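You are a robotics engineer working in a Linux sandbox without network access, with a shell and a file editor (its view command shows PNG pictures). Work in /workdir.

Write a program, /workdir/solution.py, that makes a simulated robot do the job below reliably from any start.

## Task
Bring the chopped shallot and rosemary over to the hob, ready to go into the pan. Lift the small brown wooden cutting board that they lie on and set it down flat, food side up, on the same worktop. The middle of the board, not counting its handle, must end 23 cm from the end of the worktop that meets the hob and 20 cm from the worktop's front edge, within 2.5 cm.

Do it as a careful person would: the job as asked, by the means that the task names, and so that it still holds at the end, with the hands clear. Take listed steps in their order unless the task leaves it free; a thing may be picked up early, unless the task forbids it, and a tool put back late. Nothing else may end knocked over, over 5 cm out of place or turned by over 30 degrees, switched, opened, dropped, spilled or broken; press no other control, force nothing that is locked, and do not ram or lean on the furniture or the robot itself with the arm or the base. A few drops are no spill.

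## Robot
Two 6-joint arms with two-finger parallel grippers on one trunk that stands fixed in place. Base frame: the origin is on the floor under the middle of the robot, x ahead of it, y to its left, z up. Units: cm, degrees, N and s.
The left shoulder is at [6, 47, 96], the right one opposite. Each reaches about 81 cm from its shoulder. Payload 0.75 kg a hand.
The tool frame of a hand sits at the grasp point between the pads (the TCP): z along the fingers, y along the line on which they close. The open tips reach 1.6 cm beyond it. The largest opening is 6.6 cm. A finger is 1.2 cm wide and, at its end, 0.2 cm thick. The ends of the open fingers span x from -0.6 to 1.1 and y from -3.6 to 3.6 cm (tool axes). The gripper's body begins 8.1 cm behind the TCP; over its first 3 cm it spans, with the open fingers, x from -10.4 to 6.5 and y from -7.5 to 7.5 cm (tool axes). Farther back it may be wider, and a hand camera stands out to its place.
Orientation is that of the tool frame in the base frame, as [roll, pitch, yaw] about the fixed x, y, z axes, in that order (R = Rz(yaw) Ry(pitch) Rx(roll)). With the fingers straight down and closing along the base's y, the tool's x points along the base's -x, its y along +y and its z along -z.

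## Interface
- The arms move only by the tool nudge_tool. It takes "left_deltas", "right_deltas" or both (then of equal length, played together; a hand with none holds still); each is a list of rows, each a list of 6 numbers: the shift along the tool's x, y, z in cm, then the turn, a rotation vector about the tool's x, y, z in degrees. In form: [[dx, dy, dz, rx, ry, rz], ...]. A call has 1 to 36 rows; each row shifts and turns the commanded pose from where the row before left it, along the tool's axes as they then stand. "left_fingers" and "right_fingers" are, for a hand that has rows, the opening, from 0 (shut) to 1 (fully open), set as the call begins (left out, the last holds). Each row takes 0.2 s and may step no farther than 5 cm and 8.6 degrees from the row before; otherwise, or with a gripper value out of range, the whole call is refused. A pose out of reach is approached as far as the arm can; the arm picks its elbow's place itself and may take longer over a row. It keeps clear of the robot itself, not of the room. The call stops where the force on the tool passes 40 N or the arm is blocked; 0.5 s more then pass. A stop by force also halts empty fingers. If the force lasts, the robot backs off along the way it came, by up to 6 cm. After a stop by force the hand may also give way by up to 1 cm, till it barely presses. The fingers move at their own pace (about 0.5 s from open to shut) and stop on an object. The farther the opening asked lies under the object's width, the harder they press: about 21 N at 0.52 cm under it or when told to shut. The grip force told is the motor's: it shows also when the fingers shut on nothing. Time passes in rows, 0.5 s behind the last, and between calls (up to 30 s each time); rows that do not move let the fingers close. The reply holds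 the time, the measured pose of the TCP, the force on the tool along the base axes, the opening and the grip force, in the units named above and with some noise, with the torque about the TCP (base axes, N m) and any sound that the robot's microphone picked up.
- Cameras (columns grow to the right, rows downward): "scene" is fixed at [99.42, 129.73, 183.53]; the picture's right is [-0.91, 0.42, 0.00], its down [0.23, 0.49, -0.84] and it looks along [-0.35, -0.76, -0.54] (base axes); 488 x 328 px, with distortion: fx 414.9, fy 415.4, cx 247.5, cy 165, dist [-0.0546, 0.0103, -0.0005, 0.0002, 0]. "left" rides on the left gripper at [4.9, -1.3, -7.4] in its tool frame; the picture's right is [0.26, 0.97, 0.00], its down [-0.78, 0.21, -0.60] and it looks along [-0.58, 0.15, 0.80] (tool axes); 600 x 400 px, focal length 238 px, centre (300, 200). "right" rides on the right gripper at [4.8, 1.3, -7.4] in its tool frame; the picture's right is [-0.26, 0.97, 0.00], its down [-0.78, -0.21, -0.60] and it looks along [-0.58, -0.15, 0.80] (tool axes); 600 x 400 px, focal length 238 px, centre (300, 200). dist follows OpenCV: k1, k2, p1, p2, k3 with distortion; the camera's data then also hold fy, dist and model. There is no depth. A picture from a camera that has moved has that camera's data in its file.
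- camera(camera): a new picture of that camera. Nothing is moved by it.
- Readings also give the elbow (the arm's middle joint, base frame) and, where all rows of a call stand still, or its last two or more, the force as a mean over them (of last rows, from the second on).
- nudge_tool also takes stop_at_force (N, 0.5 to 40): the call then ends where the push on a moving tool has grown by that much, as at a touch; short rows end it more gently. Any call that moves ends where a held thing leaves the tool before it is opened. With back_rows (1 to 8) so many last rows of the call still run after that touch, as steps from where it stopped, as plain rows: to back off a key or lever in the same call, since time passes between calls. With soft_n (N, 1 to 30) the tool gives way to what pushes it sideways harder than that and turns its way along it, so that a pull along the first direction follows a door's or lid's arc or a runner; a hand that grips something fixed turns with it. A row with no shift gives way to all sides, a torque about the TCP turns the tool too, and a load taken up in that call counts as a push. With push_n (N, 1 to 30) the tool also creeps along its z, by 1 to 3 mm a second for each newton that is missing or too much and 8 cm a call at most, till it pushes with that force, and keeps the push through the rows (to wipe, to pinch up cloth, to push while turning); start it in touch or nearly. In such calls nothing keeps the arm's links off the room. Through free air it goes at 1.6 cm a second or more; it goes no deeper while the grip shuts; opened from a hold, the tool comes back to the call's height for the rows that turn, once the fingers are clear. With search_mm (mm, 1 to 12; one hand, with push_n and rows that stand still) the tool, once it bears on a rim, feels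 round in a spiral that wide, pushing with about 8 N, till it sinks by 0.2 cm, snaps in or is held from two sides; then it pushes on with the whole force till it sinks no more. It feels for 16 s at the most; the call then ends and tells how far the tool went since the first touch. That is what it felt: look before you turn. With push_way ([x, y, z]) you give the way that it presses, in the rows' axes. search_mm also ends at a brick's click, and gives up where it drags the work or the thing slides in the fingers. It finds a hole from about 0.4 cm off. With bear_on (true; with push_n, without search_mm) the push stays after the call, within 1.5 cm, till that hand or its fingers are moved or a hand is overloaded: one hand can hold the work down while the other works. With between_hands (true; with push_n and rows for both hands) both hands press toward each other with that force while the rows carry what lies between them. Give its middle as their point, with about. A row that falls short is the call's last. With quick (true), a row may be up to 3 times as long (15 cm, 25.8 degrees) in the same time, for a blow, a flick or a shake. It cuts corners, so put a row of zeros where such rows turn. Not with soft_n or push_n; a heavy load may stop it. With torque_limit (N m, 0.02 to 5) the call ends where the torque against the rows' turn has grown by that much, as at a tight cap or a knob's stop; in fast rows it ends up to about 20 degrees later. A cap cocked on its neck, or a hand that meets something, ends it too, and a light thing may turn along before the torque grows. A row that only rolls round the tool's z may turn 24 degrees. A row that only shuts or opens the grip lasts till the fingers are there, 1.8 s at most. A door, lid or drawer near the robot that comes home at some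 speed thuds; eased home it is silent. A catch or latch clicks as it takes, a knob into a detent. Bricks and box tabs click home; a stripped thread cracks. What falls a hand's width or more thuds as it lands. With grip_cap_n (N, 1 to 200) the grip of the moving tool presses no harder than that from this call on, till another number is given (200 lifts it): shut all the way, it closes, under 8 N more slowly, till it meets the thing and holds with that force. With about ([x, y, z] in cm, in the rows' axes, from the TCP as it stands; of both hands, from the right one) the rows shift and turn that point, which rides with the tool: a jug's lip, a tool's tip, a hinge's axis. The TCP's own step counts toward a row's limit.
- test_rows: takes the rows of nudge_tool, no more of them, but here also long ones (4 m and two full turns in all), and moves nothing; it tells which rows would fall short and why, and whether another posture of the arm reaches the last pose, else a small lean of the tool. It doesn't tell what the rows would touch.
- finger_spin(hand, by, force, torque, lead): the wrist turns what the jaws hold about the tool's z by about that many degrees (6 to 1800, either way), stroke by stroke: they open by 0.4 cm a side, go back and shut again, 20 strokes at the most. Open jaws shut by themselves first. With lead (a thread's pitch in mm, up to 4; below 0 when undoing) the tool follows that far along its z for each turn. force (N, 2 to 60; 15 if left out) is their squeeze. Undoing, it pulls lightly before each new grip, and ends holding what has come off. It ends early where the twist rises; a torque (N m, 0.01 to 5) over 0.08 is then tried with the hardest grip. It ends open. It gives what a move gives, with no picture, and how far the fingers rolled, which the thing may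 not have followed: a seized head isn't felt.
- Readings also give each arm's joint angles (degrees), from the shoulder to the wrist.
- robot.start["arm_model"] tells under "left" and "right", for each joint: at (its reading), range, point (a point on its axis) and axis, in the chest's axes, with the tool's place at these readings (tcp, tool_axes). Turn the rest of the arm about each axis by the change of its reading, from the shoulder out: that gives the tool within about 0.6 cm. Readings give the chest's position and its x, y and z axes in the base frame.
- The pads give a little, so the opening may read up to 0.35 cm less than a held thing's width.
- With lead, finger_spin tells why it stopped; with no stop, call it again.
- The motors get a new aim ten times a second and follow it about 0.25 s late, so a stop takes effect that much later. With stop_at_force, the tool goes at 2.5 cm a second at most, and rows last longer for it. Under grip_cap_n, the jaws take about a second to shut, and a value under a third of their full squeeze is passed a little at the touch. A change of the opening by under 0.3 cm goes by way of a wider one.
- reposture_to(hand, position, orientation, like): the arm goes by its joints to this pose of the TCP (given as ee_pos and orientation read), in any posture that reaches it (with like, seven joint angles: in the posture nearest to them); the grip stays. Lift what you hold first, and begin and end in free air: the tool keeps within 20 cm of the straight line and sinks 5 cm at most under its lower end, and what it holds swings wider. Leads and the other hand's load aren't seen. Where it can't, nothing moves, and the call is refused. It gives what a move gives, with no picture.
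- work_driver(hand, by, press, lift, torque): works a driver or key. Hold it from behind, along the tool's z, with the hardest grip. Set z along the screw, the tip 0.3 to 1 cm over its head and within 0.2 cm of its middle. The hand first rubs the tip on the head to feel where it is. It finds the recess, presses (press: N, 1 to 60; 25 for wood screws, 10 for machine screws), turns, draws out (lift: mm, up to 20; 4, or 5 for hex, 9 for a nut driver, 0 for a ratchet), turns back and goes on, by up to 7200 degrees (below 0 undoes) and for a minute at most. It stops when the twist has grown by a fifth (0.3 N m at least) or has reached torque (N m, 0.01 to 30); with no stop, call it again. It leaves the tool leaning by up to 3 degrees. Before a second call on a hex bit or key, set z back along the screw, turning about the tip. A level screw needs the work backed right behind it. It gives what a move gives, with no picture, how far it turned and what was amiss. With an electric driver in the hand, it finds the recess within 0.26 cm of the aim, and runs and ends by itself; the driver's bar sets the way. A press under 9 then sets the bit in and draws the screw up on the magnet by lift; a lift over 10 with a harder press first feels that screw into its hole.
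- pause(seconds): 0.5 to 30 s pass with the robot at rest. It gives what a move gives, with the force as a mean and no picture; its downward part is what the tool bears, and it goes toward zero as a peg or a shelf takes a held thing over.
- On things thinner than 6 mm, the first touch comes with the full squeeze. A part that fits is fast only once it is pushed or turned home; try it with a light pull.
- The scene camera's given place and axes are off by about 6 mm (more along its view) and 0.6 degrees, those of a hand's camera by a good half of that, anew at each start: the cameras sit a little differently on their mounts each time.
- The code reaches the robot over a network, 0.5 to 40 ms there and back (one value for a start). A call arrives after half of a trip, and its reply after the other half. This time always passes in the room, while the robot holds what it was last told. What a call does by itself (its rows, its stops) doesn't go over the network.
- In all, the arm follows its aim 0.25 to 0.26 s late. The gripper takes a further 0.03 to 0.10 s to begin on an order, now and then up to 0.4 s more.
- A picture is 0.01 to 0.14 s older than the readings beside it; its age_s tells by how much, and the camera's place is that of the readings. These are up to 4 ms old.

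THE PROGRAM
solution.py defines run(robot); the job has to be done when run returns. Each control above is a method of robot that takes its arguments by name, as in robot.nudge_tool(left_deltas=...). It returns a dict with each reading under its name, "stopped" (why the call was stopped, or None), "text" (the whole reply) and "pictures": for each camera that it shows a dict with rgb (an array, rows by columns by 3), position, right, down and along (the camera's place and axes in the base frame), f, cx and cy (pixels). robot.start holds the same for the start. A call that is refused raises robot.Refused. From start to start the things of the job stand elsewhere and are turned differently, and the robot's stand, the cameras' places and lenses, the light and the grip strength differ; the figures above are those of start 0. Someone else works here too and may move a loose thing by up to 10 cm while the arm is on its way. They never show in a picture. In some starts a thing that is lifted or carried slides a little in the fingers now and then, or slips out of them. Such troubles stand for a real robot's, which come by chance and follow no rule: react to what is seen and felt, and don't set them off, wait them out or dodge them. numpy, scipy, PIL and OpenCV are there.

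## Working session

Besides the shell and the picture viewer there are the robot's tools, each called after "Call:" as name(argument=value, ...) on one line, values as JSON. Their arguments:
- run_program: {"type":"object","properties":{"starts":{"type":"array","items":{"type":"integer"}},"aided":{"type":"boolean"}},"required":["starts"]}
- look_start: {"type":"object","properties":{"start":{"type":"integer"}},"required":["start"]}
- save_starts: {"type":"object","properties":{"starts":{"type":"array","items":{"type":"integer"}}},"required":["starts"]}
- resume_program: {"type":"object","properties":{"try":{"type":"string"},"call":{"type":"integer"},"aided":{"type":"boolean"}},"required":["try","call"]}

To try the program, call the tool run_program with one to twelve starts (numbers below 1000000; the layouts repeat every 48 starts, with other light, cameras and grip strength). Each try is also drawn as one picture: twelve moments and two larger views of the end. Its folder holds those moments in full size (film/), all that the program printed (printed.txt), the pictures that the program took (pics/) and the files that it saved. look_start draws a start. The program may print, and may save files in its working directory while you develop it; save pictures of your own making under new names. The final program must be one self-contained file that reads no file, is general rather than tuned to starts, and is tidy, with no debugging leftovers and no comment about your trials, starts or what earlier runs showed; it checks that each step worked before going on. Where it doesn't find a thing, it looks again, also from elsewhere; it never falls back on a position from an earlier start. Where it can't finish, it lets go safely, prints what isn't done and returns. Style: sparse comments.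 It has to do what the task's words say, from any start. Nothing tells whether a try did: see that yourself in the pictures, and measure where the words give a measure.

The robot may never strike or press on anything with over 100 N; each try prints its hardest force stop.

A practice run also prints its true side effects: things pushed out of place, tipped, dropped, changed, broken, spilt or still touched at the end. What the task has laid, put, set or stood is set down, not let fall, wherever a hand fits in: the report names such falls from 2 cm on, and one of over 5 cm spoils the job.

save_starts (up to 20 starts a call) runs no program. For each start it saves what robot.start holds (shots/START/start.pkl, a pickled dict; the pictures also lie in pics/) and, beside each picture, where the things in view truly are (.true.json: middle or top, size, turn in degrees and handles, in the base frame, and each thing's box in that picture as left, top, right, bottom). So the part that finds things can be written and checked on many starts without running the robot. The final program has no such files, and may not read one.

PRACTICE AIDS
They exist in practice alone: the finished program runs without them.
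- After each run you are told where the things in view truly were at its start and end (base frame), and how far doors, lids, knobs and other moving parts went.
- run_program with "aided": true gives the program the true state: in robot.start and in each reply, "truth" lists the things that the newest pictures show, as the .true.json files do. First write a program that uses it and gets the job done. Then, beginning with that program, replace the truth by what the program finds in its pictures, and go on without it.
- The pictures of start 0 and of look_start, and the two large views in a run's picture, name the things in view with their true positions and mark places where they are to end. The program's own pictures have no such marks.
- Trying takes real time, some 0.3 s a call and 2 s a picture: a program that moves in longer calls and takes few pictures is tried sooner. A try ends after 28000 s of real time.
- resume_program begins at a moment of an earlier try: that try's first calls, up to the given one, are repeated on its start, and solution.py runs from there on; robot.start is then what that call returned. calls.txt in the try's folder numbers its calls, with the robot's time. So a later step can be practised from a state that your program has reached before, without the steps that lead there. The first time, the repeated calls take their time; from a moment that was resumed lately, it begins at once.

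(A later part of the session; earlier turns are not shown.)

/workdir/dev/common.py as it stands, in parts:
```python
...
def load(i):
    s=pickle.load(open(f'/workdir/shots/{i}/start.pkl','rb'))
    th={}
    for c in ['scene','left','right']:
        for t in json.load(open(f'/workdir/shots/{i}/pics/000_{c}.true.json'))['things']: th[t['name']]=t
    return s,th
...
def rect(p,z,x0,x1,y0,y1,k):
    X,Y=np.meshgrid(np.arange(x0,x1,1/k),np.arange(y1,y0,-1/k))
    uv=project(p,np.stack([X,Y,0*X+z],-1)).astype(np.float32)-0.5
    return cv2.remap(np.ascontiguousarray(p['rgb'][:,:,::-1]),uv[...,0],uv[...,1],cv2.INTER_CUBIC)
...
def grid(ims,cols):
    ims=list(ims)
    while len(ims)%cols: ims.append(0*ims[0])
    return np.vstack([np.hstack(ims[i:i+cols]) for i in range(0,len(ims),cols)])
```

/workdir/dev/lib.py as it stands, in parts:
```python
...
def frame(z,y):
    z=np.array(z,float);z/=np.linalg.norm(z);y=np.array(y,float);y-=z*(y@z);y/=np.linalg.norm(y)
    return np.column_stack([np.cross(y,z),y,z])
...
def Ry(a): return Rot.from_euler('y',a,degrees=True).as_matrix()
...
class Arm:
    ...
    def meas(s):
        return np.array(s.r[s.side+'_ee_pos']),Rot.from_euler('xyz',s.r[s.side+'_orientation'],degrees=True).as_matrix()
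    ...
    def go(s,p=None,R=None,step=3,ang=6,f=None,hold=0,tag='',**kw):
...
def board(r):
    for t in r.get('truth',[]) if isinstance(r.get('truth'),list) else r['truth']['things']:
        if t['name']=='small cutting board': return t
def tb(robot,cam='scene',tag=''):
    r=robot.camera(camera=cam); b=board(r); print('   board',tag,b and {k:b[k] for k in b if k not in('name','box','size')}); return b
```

```bash
cd /workdir; cat > dev/e3.py <<'E'
def run(robot):
    L=Arm(robot,'left');A=Arm(robot,'right')
    c=np.array(board(robot.start)['centre'])
    A.go([31,6,97],frame([0,1,-0.1],[-1,0,0]))
    L.go([28,35,110])
    def RR(a): return Ry(a)@frame([1,0,0],[0,1,0])
    L.go([c[0]-12,c[1],102],RR(35))
    for pitch,depth in ((32,9.3),(25,9.3),(15,8.5),(5,8.0)):
        c=np.array(tb(robot,'right')['centre'])
        x=c[0]-19.5+depth-1.2
        print('pitch',pitch)
        L.go([x,c[1],92.8],RR(pitch),step=1)
        L.go(f=0,hold=4)
        tb(robot,'right')
        for z,a in ((95,5),(97,7),(99,7)):
            L.go([x,c[1],z],RR(pitch-a),step=0.5)
            tb(robot,'right')
        robot.pause(seconds=10);tb(robot,'right')
        L.go([x,c[1],92.8],RR(pitch),step=0.5)
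        L.go(f=1,hold=4)
E
cat dev/lib.py dev/e3.py > solution.py; cat > dev/p.sh <<'E'
cd /workdir; d=$(ls -d runs/* | tail -1); head -${1:-34} $d/printed.txt | sed 's/ q \[.*\]//' | cut -c1-200; ls $d/pics/*.png | xargs -n1 basename | tr '\n' ' '
E
```

```text
(no output)
```

Call:
run_program(starts=[0], aided=true)

```text
start 0: the program ran to its end; ended at 105 s after 59 calls; force stops 0; side effects: prep board is still touched; picture: runs/007_start0/film.png
truly, at the start (base frame, cm): small cutting board middle [47.3, 19.8, 92.2], turned 0.0 degrees; stove-side worktop top [66.0, -23.0, 91.4], turned -90.0 degrees
truly, at the end (base frame, cm): small cutting board middle [47.7, 21.0, 92.4], turned 1.0 degrees; stove-side worktop top [66.0, -23.0, 91.4], turned -90.0 degrees; baking top drawer middle [67.1, 39.0, 77.4], slid to 0.0 (shut 0.0, open 42.0)
truly, parts that move: baking top drawer slides from 0 (shut) to 420 (open) mm: 0 at the start, 0 to 0 on the way, 0 at the end
 [3.56 1.69 0.75] F [0.4, 0.1, -19.4] T [0.01, 0.53, 0.12] gap 4.38 20.8 q [68.3, 10.1, 0.0, 134.9, -101.3, 70.5, 141.6] 
   board  {'centre': [48.2, 21.0, 96.8], 'yaw': 1.0, 'tilt': 4, 'foot_top_z': [94.4, 99.1]}
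   board  {'centre': [48.2, 20.8, 97.1], 'yaw': 1.0, 'tilt': 4, 'foot_top_z': [94.8, 99.3]}
 left t 78.7 p [36.19 20.95 92.73] err [ 0.09  0.45 -0.07] [ 1.34 -0.46  0.32] F [-6.0, 4.0, 6.0] T [0.11, -0.04, 0.53] gap 4.4 21.2 q [67.6, 14.3, 0.0, 135.1, -101.4, 66.5, 147.6] 
 left t 81.2 p [36.18 20.96 92.74] err [ 0.08  0.46 -0.06] [ 1.3  -0.55  0.33] F [1.9, 0.0, 1.0] T [0.0, 0.28, -0.16] gap 6.59 0.1 q [67.6, 14.3, 0.0, 135.1, -101.4, 66.6, 147.7] 
   board  {'centre': [48.2, 20.8, 92.2], 'yaw': 1.0, 'tilt': 0, 'foot_top_z': [91.4, 93.1]}
pitch 5
 left t 82.2 p [35.96 20.96 92.96] err [0.46 0.16 0.16] [ 0.53 -0.23  0.28] F [3.9, -3.5, 8.7] T [0.08, 0.57, 0.02] gap 6.59 0.0 q [69.0, 20.3, 0.0, 136.1, -107.3, 77.4, 156.8] 
 left t 83.9 p [35.95 21.01 92.95] err [0.45 0.21 0.15] [ 0.14 -0.7   0.19] F [2.1, -4.6, 6.8] T [-0.12, 0.54, 0.28] gap 4.34 20.2 q [68.9, 20.5, 0.0, 136.3, -107.6, 77.9, 157.6] 
   board  {'centre': [48.1, 20.7, 92.4], 'yaw': 1.0, 'tilt': 3, 'foot_top_z': [90.4, 94.4]}
 left t 85.9 p [35.68 21.   94.27] err [ 0.18  0.2  -0.73] [ 2.2  -0.03  0.  ] F [2.5, -6.3, -5.2] T [0.07, 0.33, -0.07] gap 3.29 18.1 q [69.5, 20.7, 0.0, 136.6, -109.0, 82.2, 156.4] 
   board  {'centre': [47.9, 20.8, 92.3], 'yaw': 1.0, 'tilt': 1, 'foot_top_z': [91.2, 93.4]}
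 left t 87.8 p [35.64 21.06 95.28] err [ 0.14  0.26 -1.72] [2.25 1.18 0.04] F [5.2, -10.6, -16.3] T [-0.08, 1.03, -0.34] gap 3.17 20.6 q [69.6, 19.1, 0.0, 136.8, -109.0, 82.5, 155.0] 
   board  {'centre': [47.9, 20.9, 92.6], 'yaw': 1.0, 'tilt': 1, 'foot_top_z': [91.4, 93.8]}
 left t 89.1 p [35.61 21.06 97.28] err [ 0.11  0.26 -1.72] [2.28 0.76 0.14] F [2.3, -2.1, -16.4] T [-0.17, -0.04, 0.04] gap 3.12 19.8 q [69.6, 15.3, 0.0, 136.8, -108.7, 81.7, 151.4] 
   board  {'centre': [47.8, 21.0, 93.6], 'yaw': 1.0, 'tilt': 4, 'foot_top_z': [91.4, 95.8]}
   board  {'centre': [47.8, 21.0, 93.7], 'yaw': 1.0, 'tilt': 4, 'foot_top_z': [91.4, 95.9]}
 left t 102.8 p [35.61 21.01 92.98] err [0.11 0.21 0.18] [ 1.39 -0.93 -0.16] F [-5.9, 6.5, 9.6] T [0.1, -0.35, 0.05] gap 3.13 19.7 q [69.5, 20.4, 0.0, 136.7, -107.5, 78.3, 156.7] 
 left t 104.5 p [35.62 20.91 92.78] err [ 0.12  0.11 -0.02] [ 1.07 -0.53 -0.45] F [-2.9, 2.8, 6.5] T [0.14, -0.14, 0.07] gap 6.59 0.0 q [69.5, 20.6, 0.0, 136.7, -107.7, 77.9, 157.2]
```

```bash
sh /workdir/dev/p.sh 30
```

```text
 right t 4.7 p [30.74  5.99 97.42] err [-0.26 -0.01  0.42] [-0.18  0.35 -0.32] F [-10.0, -10.7, 3.7] T [-0.25, 0.08, -0.25] gap 6.58 0.2 
 left t 7.8 p [ 27.72  35.47 109.86] err [-0.28  0.47 -0.14] [ 1.   -0.4   0.08] F [-6.9, 5.1, -9.2] T [0.0, -0.2, -0.05] gap 6.61 0.1 
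 left t 10.3 p [ 35.37  20.22 101.93] err [ 0.07  0.42 -0.07] [ 0.46 -0.    0.46] F [1.0, -1.6, 7.5] T [0.2, 0.09, 0.35] gap 6.61 0.1 
   board  {'centre': [47.3, 19.8, 92.2], 'yaw': 0.0, 'tilt': 0, 'foot_top_z': [91.4, 93.1]}
pitch 32
 left t 12.9 p [35.92 19.85 93.08] err [0.02 0.05 0.28] [ 0.21 -0.5   0.04] F [-3.2, -0.7, 8.5] T [-0.21, 0.12, -0.07] gap 6.6 0.1 
 left t 14.6 p [35.89 19.81 92.98] err [-0.01  0.01  0.18] [ 0.46 -0.8  -0.33] F [-1.5, -4.0, 7.9] T [0.19, -0.1, 0.44] gap 4.39 20.6 
   board  {'centre': [47.7, 19.9, 92.2], 'yaw': 0.0, 'tilt': 0, 'foot_top_z': [91.4, 93.1]}
 left t 16.1 p [35.85 19.96 93.71] err [-0.05  0.16 -1.29] [1.44 0.77 0.05] F [6.0, -9.2, -6.4] T [-0.46, 0.57, -0.46] gap 4.38 20.6 
   board  {'centre': [47.7, 20.0, 92.8], 'yaw': 0.0, 'tilt': 1, 'foot_top_z': [91.4, 94.1]}
 left t 17.5 p [35.82 20.14 95.06] err [-0.08  0.34 -1.94] [2.26 1.31 0.2 ] F [2.8, -0.5, -13.5] T [-0.43, 0.34, -0.66] gap 4.38 20.9 
   board  {'centre': [47.6, 20.2, 93.7], 'yaw': 0.0, 'tilt': 4, 'foot_top_z': [91.4, 96.0]}
 left t 18.8 p [35.8  20.03 97.05] err [-0.1   0.23 -1.95] [2.11 1.13 0.33] F [2.6, -0.6, -14.0] T [-0.53, 0.32, -0.63] gap 4.39 21.1 
   board  {'centre': [47.5, 20.3, 94.9], 'yaw': 1.0, 'tilt': 8, 'foot_top_z': [91.4, 98.5]}
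   board  {'centre': [47.5, 20.2, 95.1], 'yaw': 1.0, 'tilt': 9, 'foot_top_z': [91.4, 98.9]}
 left t 32.5 p [35.92 19.97 92.99] err [0.02 0.17 0.19] [ 0.57 -0.9   0.24] F [-7.3, 1.7, 9.7] T [0.26, -0.3, 0.55] gap 4.38 20.7 
 left t 35.0 p [35.93 19.97 93.01] err [0.03 0.17 0.21] [ 0.36 -1.    0.4 ] F [-0.4, 0.7, 1.0] T [-0.02, 0.15, 0.04] gap 6.57 0.0 
   board  {'centre': [47.8, 20.2, 92.2], 'yaw': 1.0, 'tilt': 0, 'foot_top_z': [91.4, 93.1]}
pitch 25
 left t 36.0 p [36.52 20.12 92.75] err [ 0.12 -0.08 -0.05] [ 0.42 -0.1   0.11] F [0.3, -1.4, 6.4] T [-0.14, 0.57, -0.19] gap 6.57 0.0 
 left t 37.7 p [36.51 20.15 92.73] err [ 0.11 -0.05 -0.07] [ 0.5  -0.5   0.19] F [-3.8, -4.0, 3.3] T [0.0, -0.22, 0.43] gap 4.39 20.3 
   board  {'centre': [48.3, 20.2, 92.2], 'yaw': 1.0, 'tilt': 0, 'foot_top_z': [91.4, 93.1]}
 left t 39.2 p [36.51 20.51 93.62] err [ 0.11  0.31 -1.38] [1.14 0.87 0.4 ] F [6.2, -9.0, -6.5] T [-0.39, 0.56, -0.24] gap 4.42 20.6 
   board  {'centre': [48.3, 20.4, 92.9], 'yaw': 0.0, 'tilt': 2, 'foot_top_z': [91.4, 94.3]}
 left t 40.6 p [36.4  20.58 95.19] err [ 0.    0.38 -1.81] [1.56 0.94 0.35] F [5.8, -7.9, -11.8] T [-0.46, 0.64, -0.24] gap 4.42 20.4 
   board  {'centre': [48.2, 20.5, 93.9], 'yaw': 1.0, 'tilt': 5, 'foot_top_z': [91.4, 96.4]}
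 left t 41.9 p [36.25 20.84 96.49] err [-0.15  0.64 -2.51] [3.41 1.83 0.46] F [1.0, -0.9, -18.8] T [0.03, 0.69, 0.05] gap 4.39 21.4 
   board  {'centre': [48.0, 21.0, 95.0], 'yaw': 1.0, 'tilt': 6, 'foot_top_z': [91.7, 98.2]}
   board  {'centre': [48.0, 20.8, 95.3], 'yaw': 1.0, 'tilt': 6, 'foot_top_z': [92.2, 98.4]}
 left t 55.6 p [36.52 20.56 92.79] err [ 0.12  0.36 -0.01] [ 0.7  -0.71  0.25] F [-4.3, -1.4, 7.4] T [0.11, -0.16, 0.65] gap 4.37 20.3 
000_left.png 000_right.png 000_scene.png 005_right.png 009_right.png 011_right.png 013_right.png 016_right.png 019_right.png 023_right.png 026_right.png 028_right.png 031_right.png 033_right.png 036_right.png 040_right.png 043_right.png 045_right.png 048_right.png 050_right.png 053_right.png 057_right.png 060_right.png 062_right.png 065_right.png 067_right.png 070_right.png 
```

```bash
cd /workdir/dev; sed -n 33,42p ../runs/007_start0/printed.txt | sed 's/ q \[.*\]//'; python3 -c "
from common import *
d='../runs/007_start0/pics/'
ims=[cv2.resize(cv2.imread(d+n+'_right.png')[::-1,::-1][140:400,110:500],(900,600),interpolation=cv2.INTER_CUBIC) for n in ['009','019','036','053']]
ims=[(255*(i/255.)**0.6).astype('uint8') for i in ims]
cv2.imwrite('o.png',grid(ims,2))"
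```

```text
pitch 15
 left t 59.1 p [36.36 20.72 92.57] err [ 0.26  0.22 -0.23] [0.63 0.19 0.02] F [2.4, -2.6, 5.0] T [-0.05, 0.37, -0.04] gap 6.58 0.0 
 left t 60.8 p [36.34 20.74 92.57] err [ 0.24  0.24 -0.23] [ 0.81 -0.32  0.09] F [3.3, 0.8, 3.8] T [-0.11, 0.45, -0.29] gap 4.4 21.4 
   board  {'centre': [48.3, 20.5, 92.2], 'yaw': 1.0, 'tilt': 0, 'foot_top_z': [91.4, 93.1]}
 left t 62.3 p [36.27 20.97 93.46] err [ 0.17  0.47 -1.54] [1.62 1.8  0.56] F [3.4, -4.0, -5.9] T [-0.09, 1.53, -0.12] gap 4.38 21.0 
   board  {'centre': [48.3, 20.7, 93.2], 'yaw': 1.0, 'tilt': 1, 'foot_top_z': [92.0, 94.5]}
 left t 63.7 p [36.18 20.96 94.59] err [ 0.08  0.46 -2.41] [3.01 2.07 0.59] F [3.8, -5.0, -17.0] T [-0.12, 1.46, -0.24] gap 4.38 20.9 
   board  {'centre': [48.2, 20.8, 94.7], 'yaw': 1.0, 'tilt': 3, 'foot_top_z': [92.6, 96.7]}
 left t 65.0 p [36.14 21.12 96.58] err [ 0.04  0.62 -2.42] [3.56 1.69 0.75] F [0.4, 0.1, -19.4] T [0.01, 0.53, 0.12] gap 4.38 20.8 
   board  {'centre': [48.2, 21.0, 96.8], 'yaw': 1.0, 'tilt': 4, 'foot_top_z': [94.4, 99.1]}
```

View /workdir/dev/o.png

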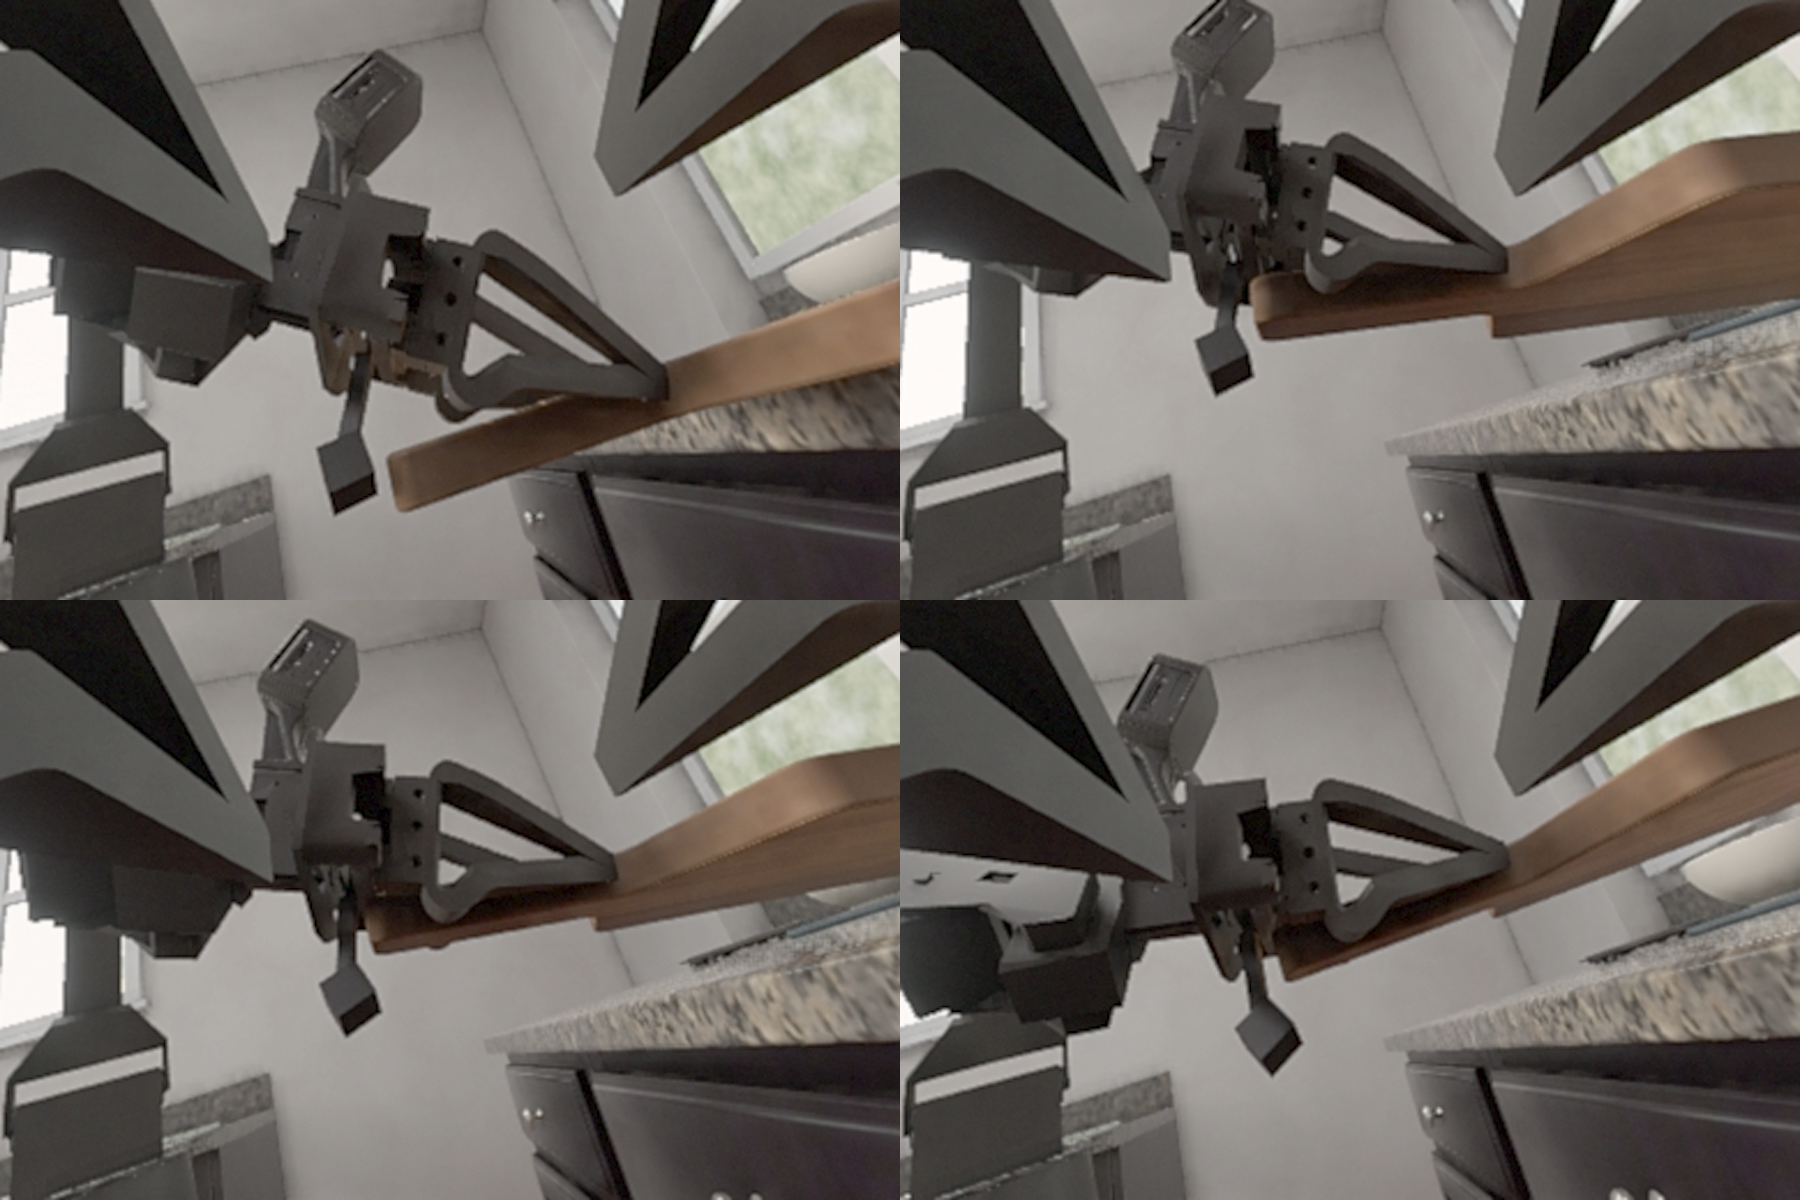

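```bash
cd /workdir; cat > dev/e4.py <<'E'
def run(robot):
    L=Arm(robot,'left');A=Arm(robot,'right')
    L.show=lambda tag='':None
    c=np.array(board(robot.start)['centre'])
    A.go([30,4,95],frame([0,1,-0.1],[-1,0,0]))
    L.go([28,35,112])
    def RR(a): return Ry(a)@frame([1,0,0],[0,1,0])
    cam=np.array([4.9,-1.3,-7.4])
    for pitch,back,up in ((90,-14,30),(90,-3,18),(60,12,22),(45,10,14),(35,6,9),(35,3,5)):
        R=RR(pitch)
        L.go(np.array([c[0]-19.5-back,c[1]-1.3,93.1+up])-R@cam,R,hold=2)
        tb(robot,'left')
    def rep(tag):
        p,R=L.meas();b=board(L.r)
        print(tag,'tcp',p,'pitch %.1f'%np.degrees(np.arcsin(-R[2,2])),'board',b['centre'],b['tilt'],'depth %.2f'%(p[0]-b['centre'][0]+19.5),'gap',L.r['left_finger_gap'],L.r['stopped'] or '')
        return np.array(b['centre'])
    for pitch,f,z,d0,d1 in ((32,0,92.6,-3,-0.5),(32,1,92.6,6,9.8),(32,0.72,92.6,6,9.6),(50,1,92.6,6,10.3),(50,0.72,92.6,6,10),(20,1,92.4,6,9.5),(12,1,92.2,6,9),(0,1,92,5,8.8),(0,0,92,-3,-0.8)):
        L.go([c[0]-19.5+d0,c[1],z],RR(pitch),step=1)
        L.go(f=f,hold=3)
        L.go([c[0]-19.5+d1,c[1],z],step=0.3)
        rep(f'{pitch} {f} from {c[0]}')
        c=np.array(tb(robot,'right')['centre'])
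        L.go([c[0]-19.5+d0,c[1],z],step=1,f=1)
E
cat dev/lib.py dev/e4.py > solution.py
```

```text
(no output)
```

Call:
run_program(starts=[0], aided=true)

```text
start 0: the program ran to its end; ended at 82 s after 59 calls; force stops 1, the hardest at 40 N; side effects: prep board was dragged, not carried; picture: runs/008_start0/film.png
truly, at the start (base frame, cm): small cutting board middle [47.3, 19.8, 92.2], turned 0.0 degrees; stove-side worktop top [66.0, -23.0, 91.4], turned -90.0 degrees
truly, at the end (base frame, cm): small cutting board middle [58.5, 20.8, 92.2], turned 0.0 degrees; stove-side worktop top [66.0, -23.0, 91.4], turned -90.0 degrees; baking top drawer middle [67.1, 39.0, 77.4], slid to 0.0 (shut 0.0, open 42.0)
truly, parts that move: baking top drawer slides from 0 (shut) to 420 (open) mm: 0 at the start, 0 to 0 on the way, 0 at the end
 right t 4.9 p [29.75  4.03 95.48] err [-0.25  0.03  0.48] [-0.39  0.03 -0.3 ] F [-9.8, -9.9, 4.9] T [-0.34, 0.08, -0.27] gap 6.58 0.2 q [52.8, 27.3, 0.0, 110.7, 131.0, 52.3, -149.5] 
   board  {'centre': [47.3, 19.8, 92.2], 'yaw': 0.0, 'tilt': 0, 'foot_top_z': [91.4, 93.1]}
   board  {'centre': [47.3, 19.8, 92.2], 'yaw': 0.0, 'tilt': 0, 'foot_top_z': [91.4, 93.1]}
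   board  {'centre': [47.3, 19.8, 92.2], 'yaw': 0.0, 'tilt': 0, 'foot_top_z': [91.4, 93.1]}
   board  {'centre': [47.3, 19.8, 92.2], 'yaw': 0.0, 'tilt': 0, 'foot_top_z': [91.4, 93.1]}
   board  {'centre': [47.3, 19.8, 92.2], 'yaw': 0.0, 'tilt': 0, 'foot_top_z': [91.4, 93.1]}
   board  {'centre': [47.3, 19.8, 92.2], 'yaw': 0.0, 'tilt': 0, 'foot_top_z': [91.4, 93.1]}
32 0 from 47.3 tcp [27.1  19.83 93.7 ] pitch 30.0 board [48.6, 19.8, 92.2] 0 depth -2.00 gap 0.01 
   board  {'centre': [48.6, 19.8, 92.2], 'yaw': 0.0, 'tilt': 0, 'foot_top_z': [91.4, 93.1]}
32 1 from 48.6 tcp [38.68 19.8  93.81] pitch 30.6 board [50.1, 20.0, 92.2] 0 depth 8.08 gap 6.61 
   board  {'centre': [50.1, 20.0, 92.2], 'yaw': 0.0, 'tilt': 0, 'foot_top_z': [91.4, 93.1]}
32 0.72 from 50.1 tcp [39.84 19.94 93.89] pitch 30.7 board [51.2, 19.9, 92.2] 0 depth 8.14 gap 4.83 
   board  {'centre': [51.2, 19.9, 92.2], 'yaw': 1.0, 'tilt': 0, 'foot_top_z': [91.4, 93.1]}
50 1 from 51.2 tcp [41.54 19.87 93.89] pitch 48.7 board [52.6, 20.3, 92.2] 0 depth 8.44 gap 6.6 
   board  {'centre': [52.6, 20.3, 92.2], 'yaw': 0.0, 'tilt': 0, 'foot_top_z': [91.4, 93.1]}
50 0.72 from 52.6 tcp [42.65 20.31 93.91] pitch 48.9 board [53.9, 20.8, 92.2] 0 depth 8.25 gap 4.82 
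   board  {'centre': [53.9, 20.8, 92.2], 'yaw': 0.0, 'tilt': 0, 'foot_top_z': [91.4, 93.1]}
20 1 from 53.9 tcp [43.42 20.71 93.94] pitch 18.7 board [55.1, 20.8, 92.2] 0 depth 7.82 gap 6.58 
   board  {'centre': [55.1, 20.8, 92.2], 'yaw': 0.0, 'tilt': 0, 'foot_top_z': [91.4, 93.1]}
12 1 from 55.1 tcp [44.31 20.89 93.54] pitch 11.0 board [55.7, 20.8, 92.2] 0 depth 8.11 gap 6.58 
   board  {'centre': [55.7, 20.8, 92.2], 'yaw': 0.0, 'tilt': 0, 'foot_top_z': [91.4, 93.1]}
0 1 from 55.7 tcp [44.72 20.75 93.58] pitch -1.5 board [57.4, 20.7, 92.2] 0 depth 6.82 gap 6.58 
   board  {'centre': [57.4, 20.7, 92.2], 'yaw': 0.0, 'tilt': 0, 'foot_top_z': [91.4, 93.1]}
0 0 from 57.4 tcp [36.88 20.78 92.69] pitch -1.4 board [58.4, 20.7, 92.2] 0 depth -2.02 gap 0.0 
   board  {'centre': [58.4, 20.7, 92.2], 'yaw': 1.0, 'tilt': 0, 'foot_top_z': [91.4, 93.1]}
```

```bash
cd /workdir/dev; python3 -c "
from common import *
import glob
d=sorted(glob.glob('../runs/*'))[-1]
fs=sorted(glob.glob(d+'/pics/*_left.png'))[1:];print(fs)
cv2.imwrite('o.png',grid([cv2.imread(f) for f in fs],3))"
```

```text
['../runs/008_start0/pics/005_left.png', '../runs/008_start0/pics/007_left.png', '../runs/008_start0/pics/010_left.png', '../runs/008_start0/pics/012_left.png', '../runs/008_start0/pics/014_left.png', '../runs/008_start0/pics/016_left.png']
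```

View /workdir/dev/o.png

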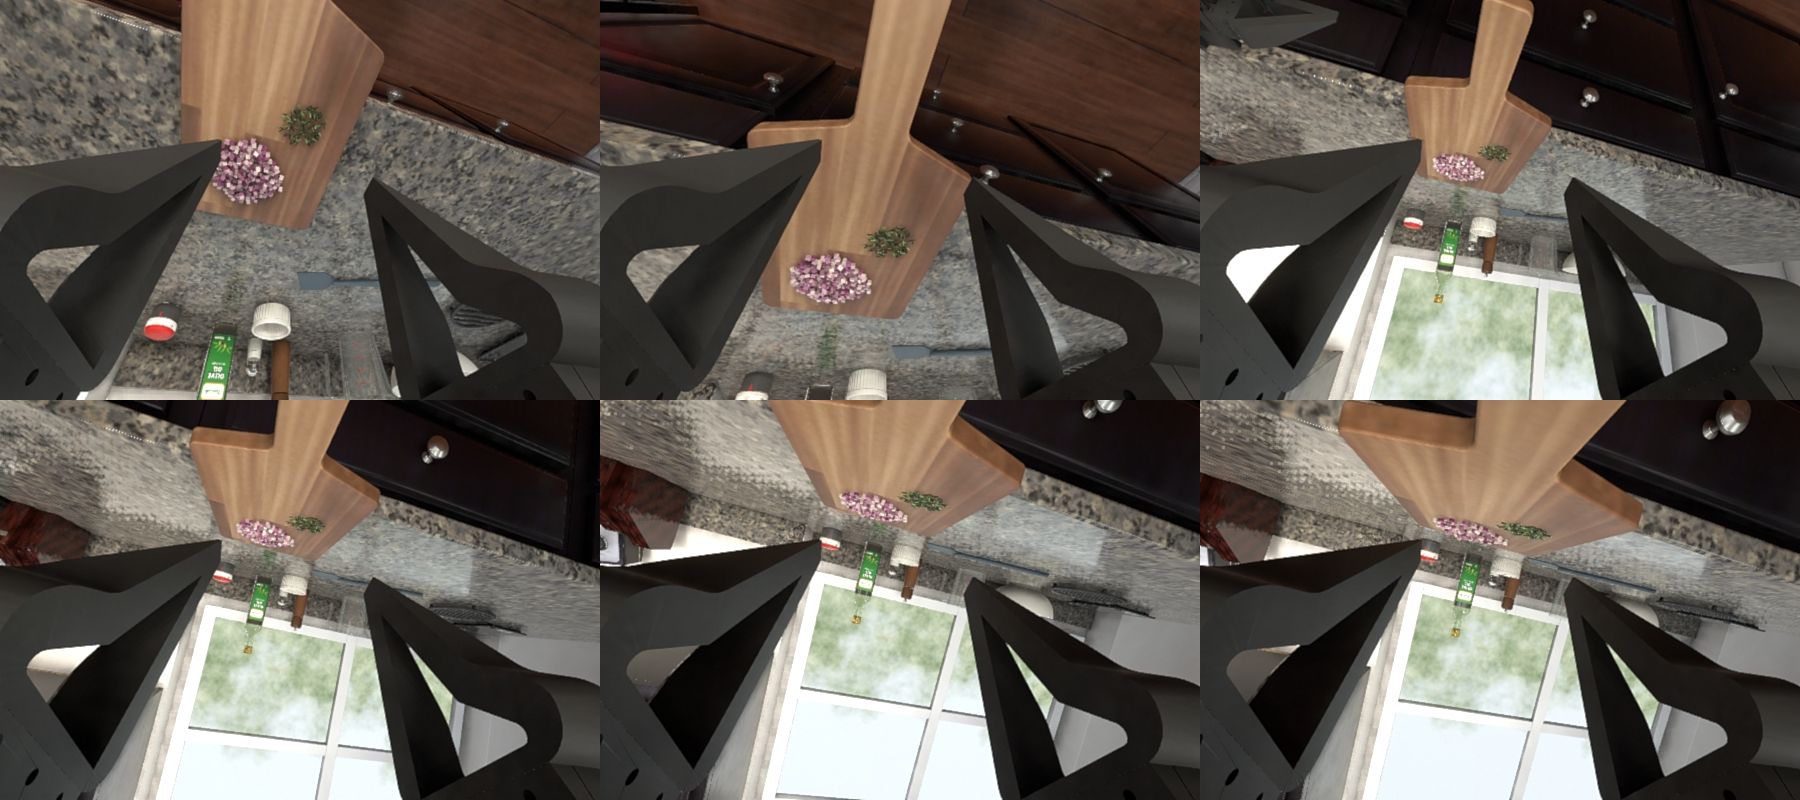

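```bash
cd /workdir/dev; cat > r2.py <<'E'
from common import *
ims=[]
for i in [0,1,3,6,13,14,15,17,21,23,28,31,37,39,41,43,44,45,47,48,49,52,56,57]:
    s,th=load(i); w=th['stove-side worktop']['top']; ex,ey=w[0]-21,w[1]-22
    im=rect(s['pictures']['scene'],91.4,ex-15,ex+60,ey-20,ey+80,4)[:400,:300].copy()
    im=(255*(im/255.)**0.75).astype('uint8')
    cv2.line(im,(60,0),(60,20),(0,255,0));cv2.line(im,(0,320),(25,320),(0,255,0));cv2.line(im,(280,320),(300,320),(0,255,0));cv2.circle(im,(60,320),2,(0,255,0))
    cv2.putText(im,str(i),(5,20),0,0.7,(0,255,255),2)
    ims.append(im)
cv2.imwrite('/workdir/dev/o.png',grid(ims,6))
E
python3 r2.py
```

```text
(no output)
```

View /workdir/dev/o.png

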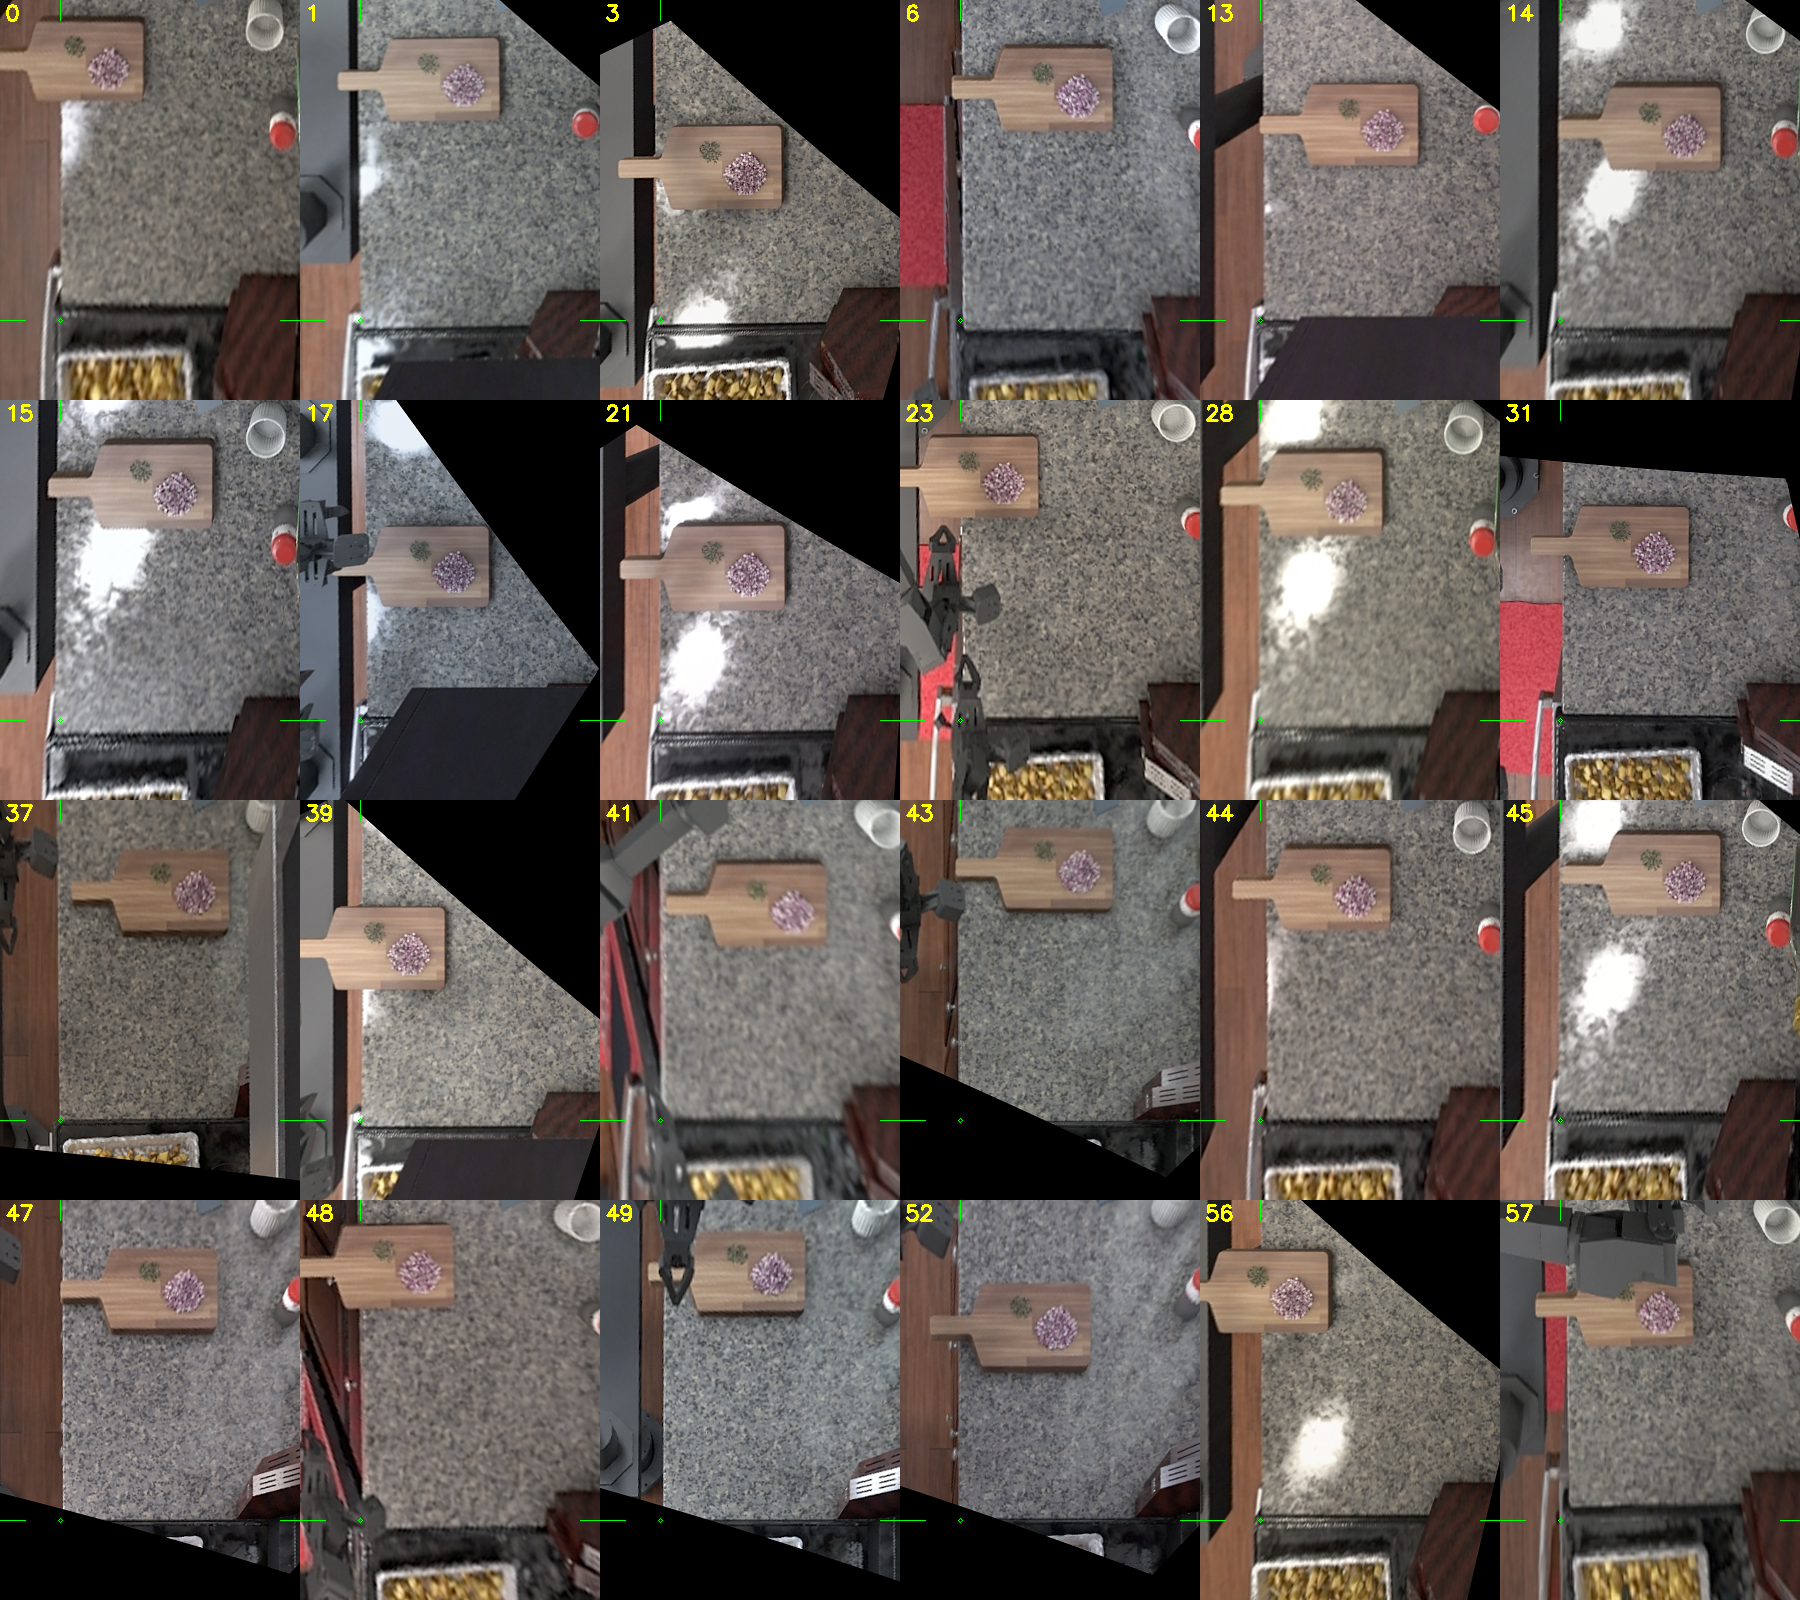

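```bash
cd /workdir/dev; python3 -c "
from common import *
ims=[]
for c in ['left','right']:
    A=np.array([load(i)[0]['pictures'][c]['rgb'][:,:,::-1] for i in range(60)]).astype(float)
    ims+=[A.mean(0),A[1],A[9]]
cv2.imwrite('o.png',grid([(255*(i/255)**0.7).astype('uint8') for i in ims],3))"
```

```text
(no output)
```

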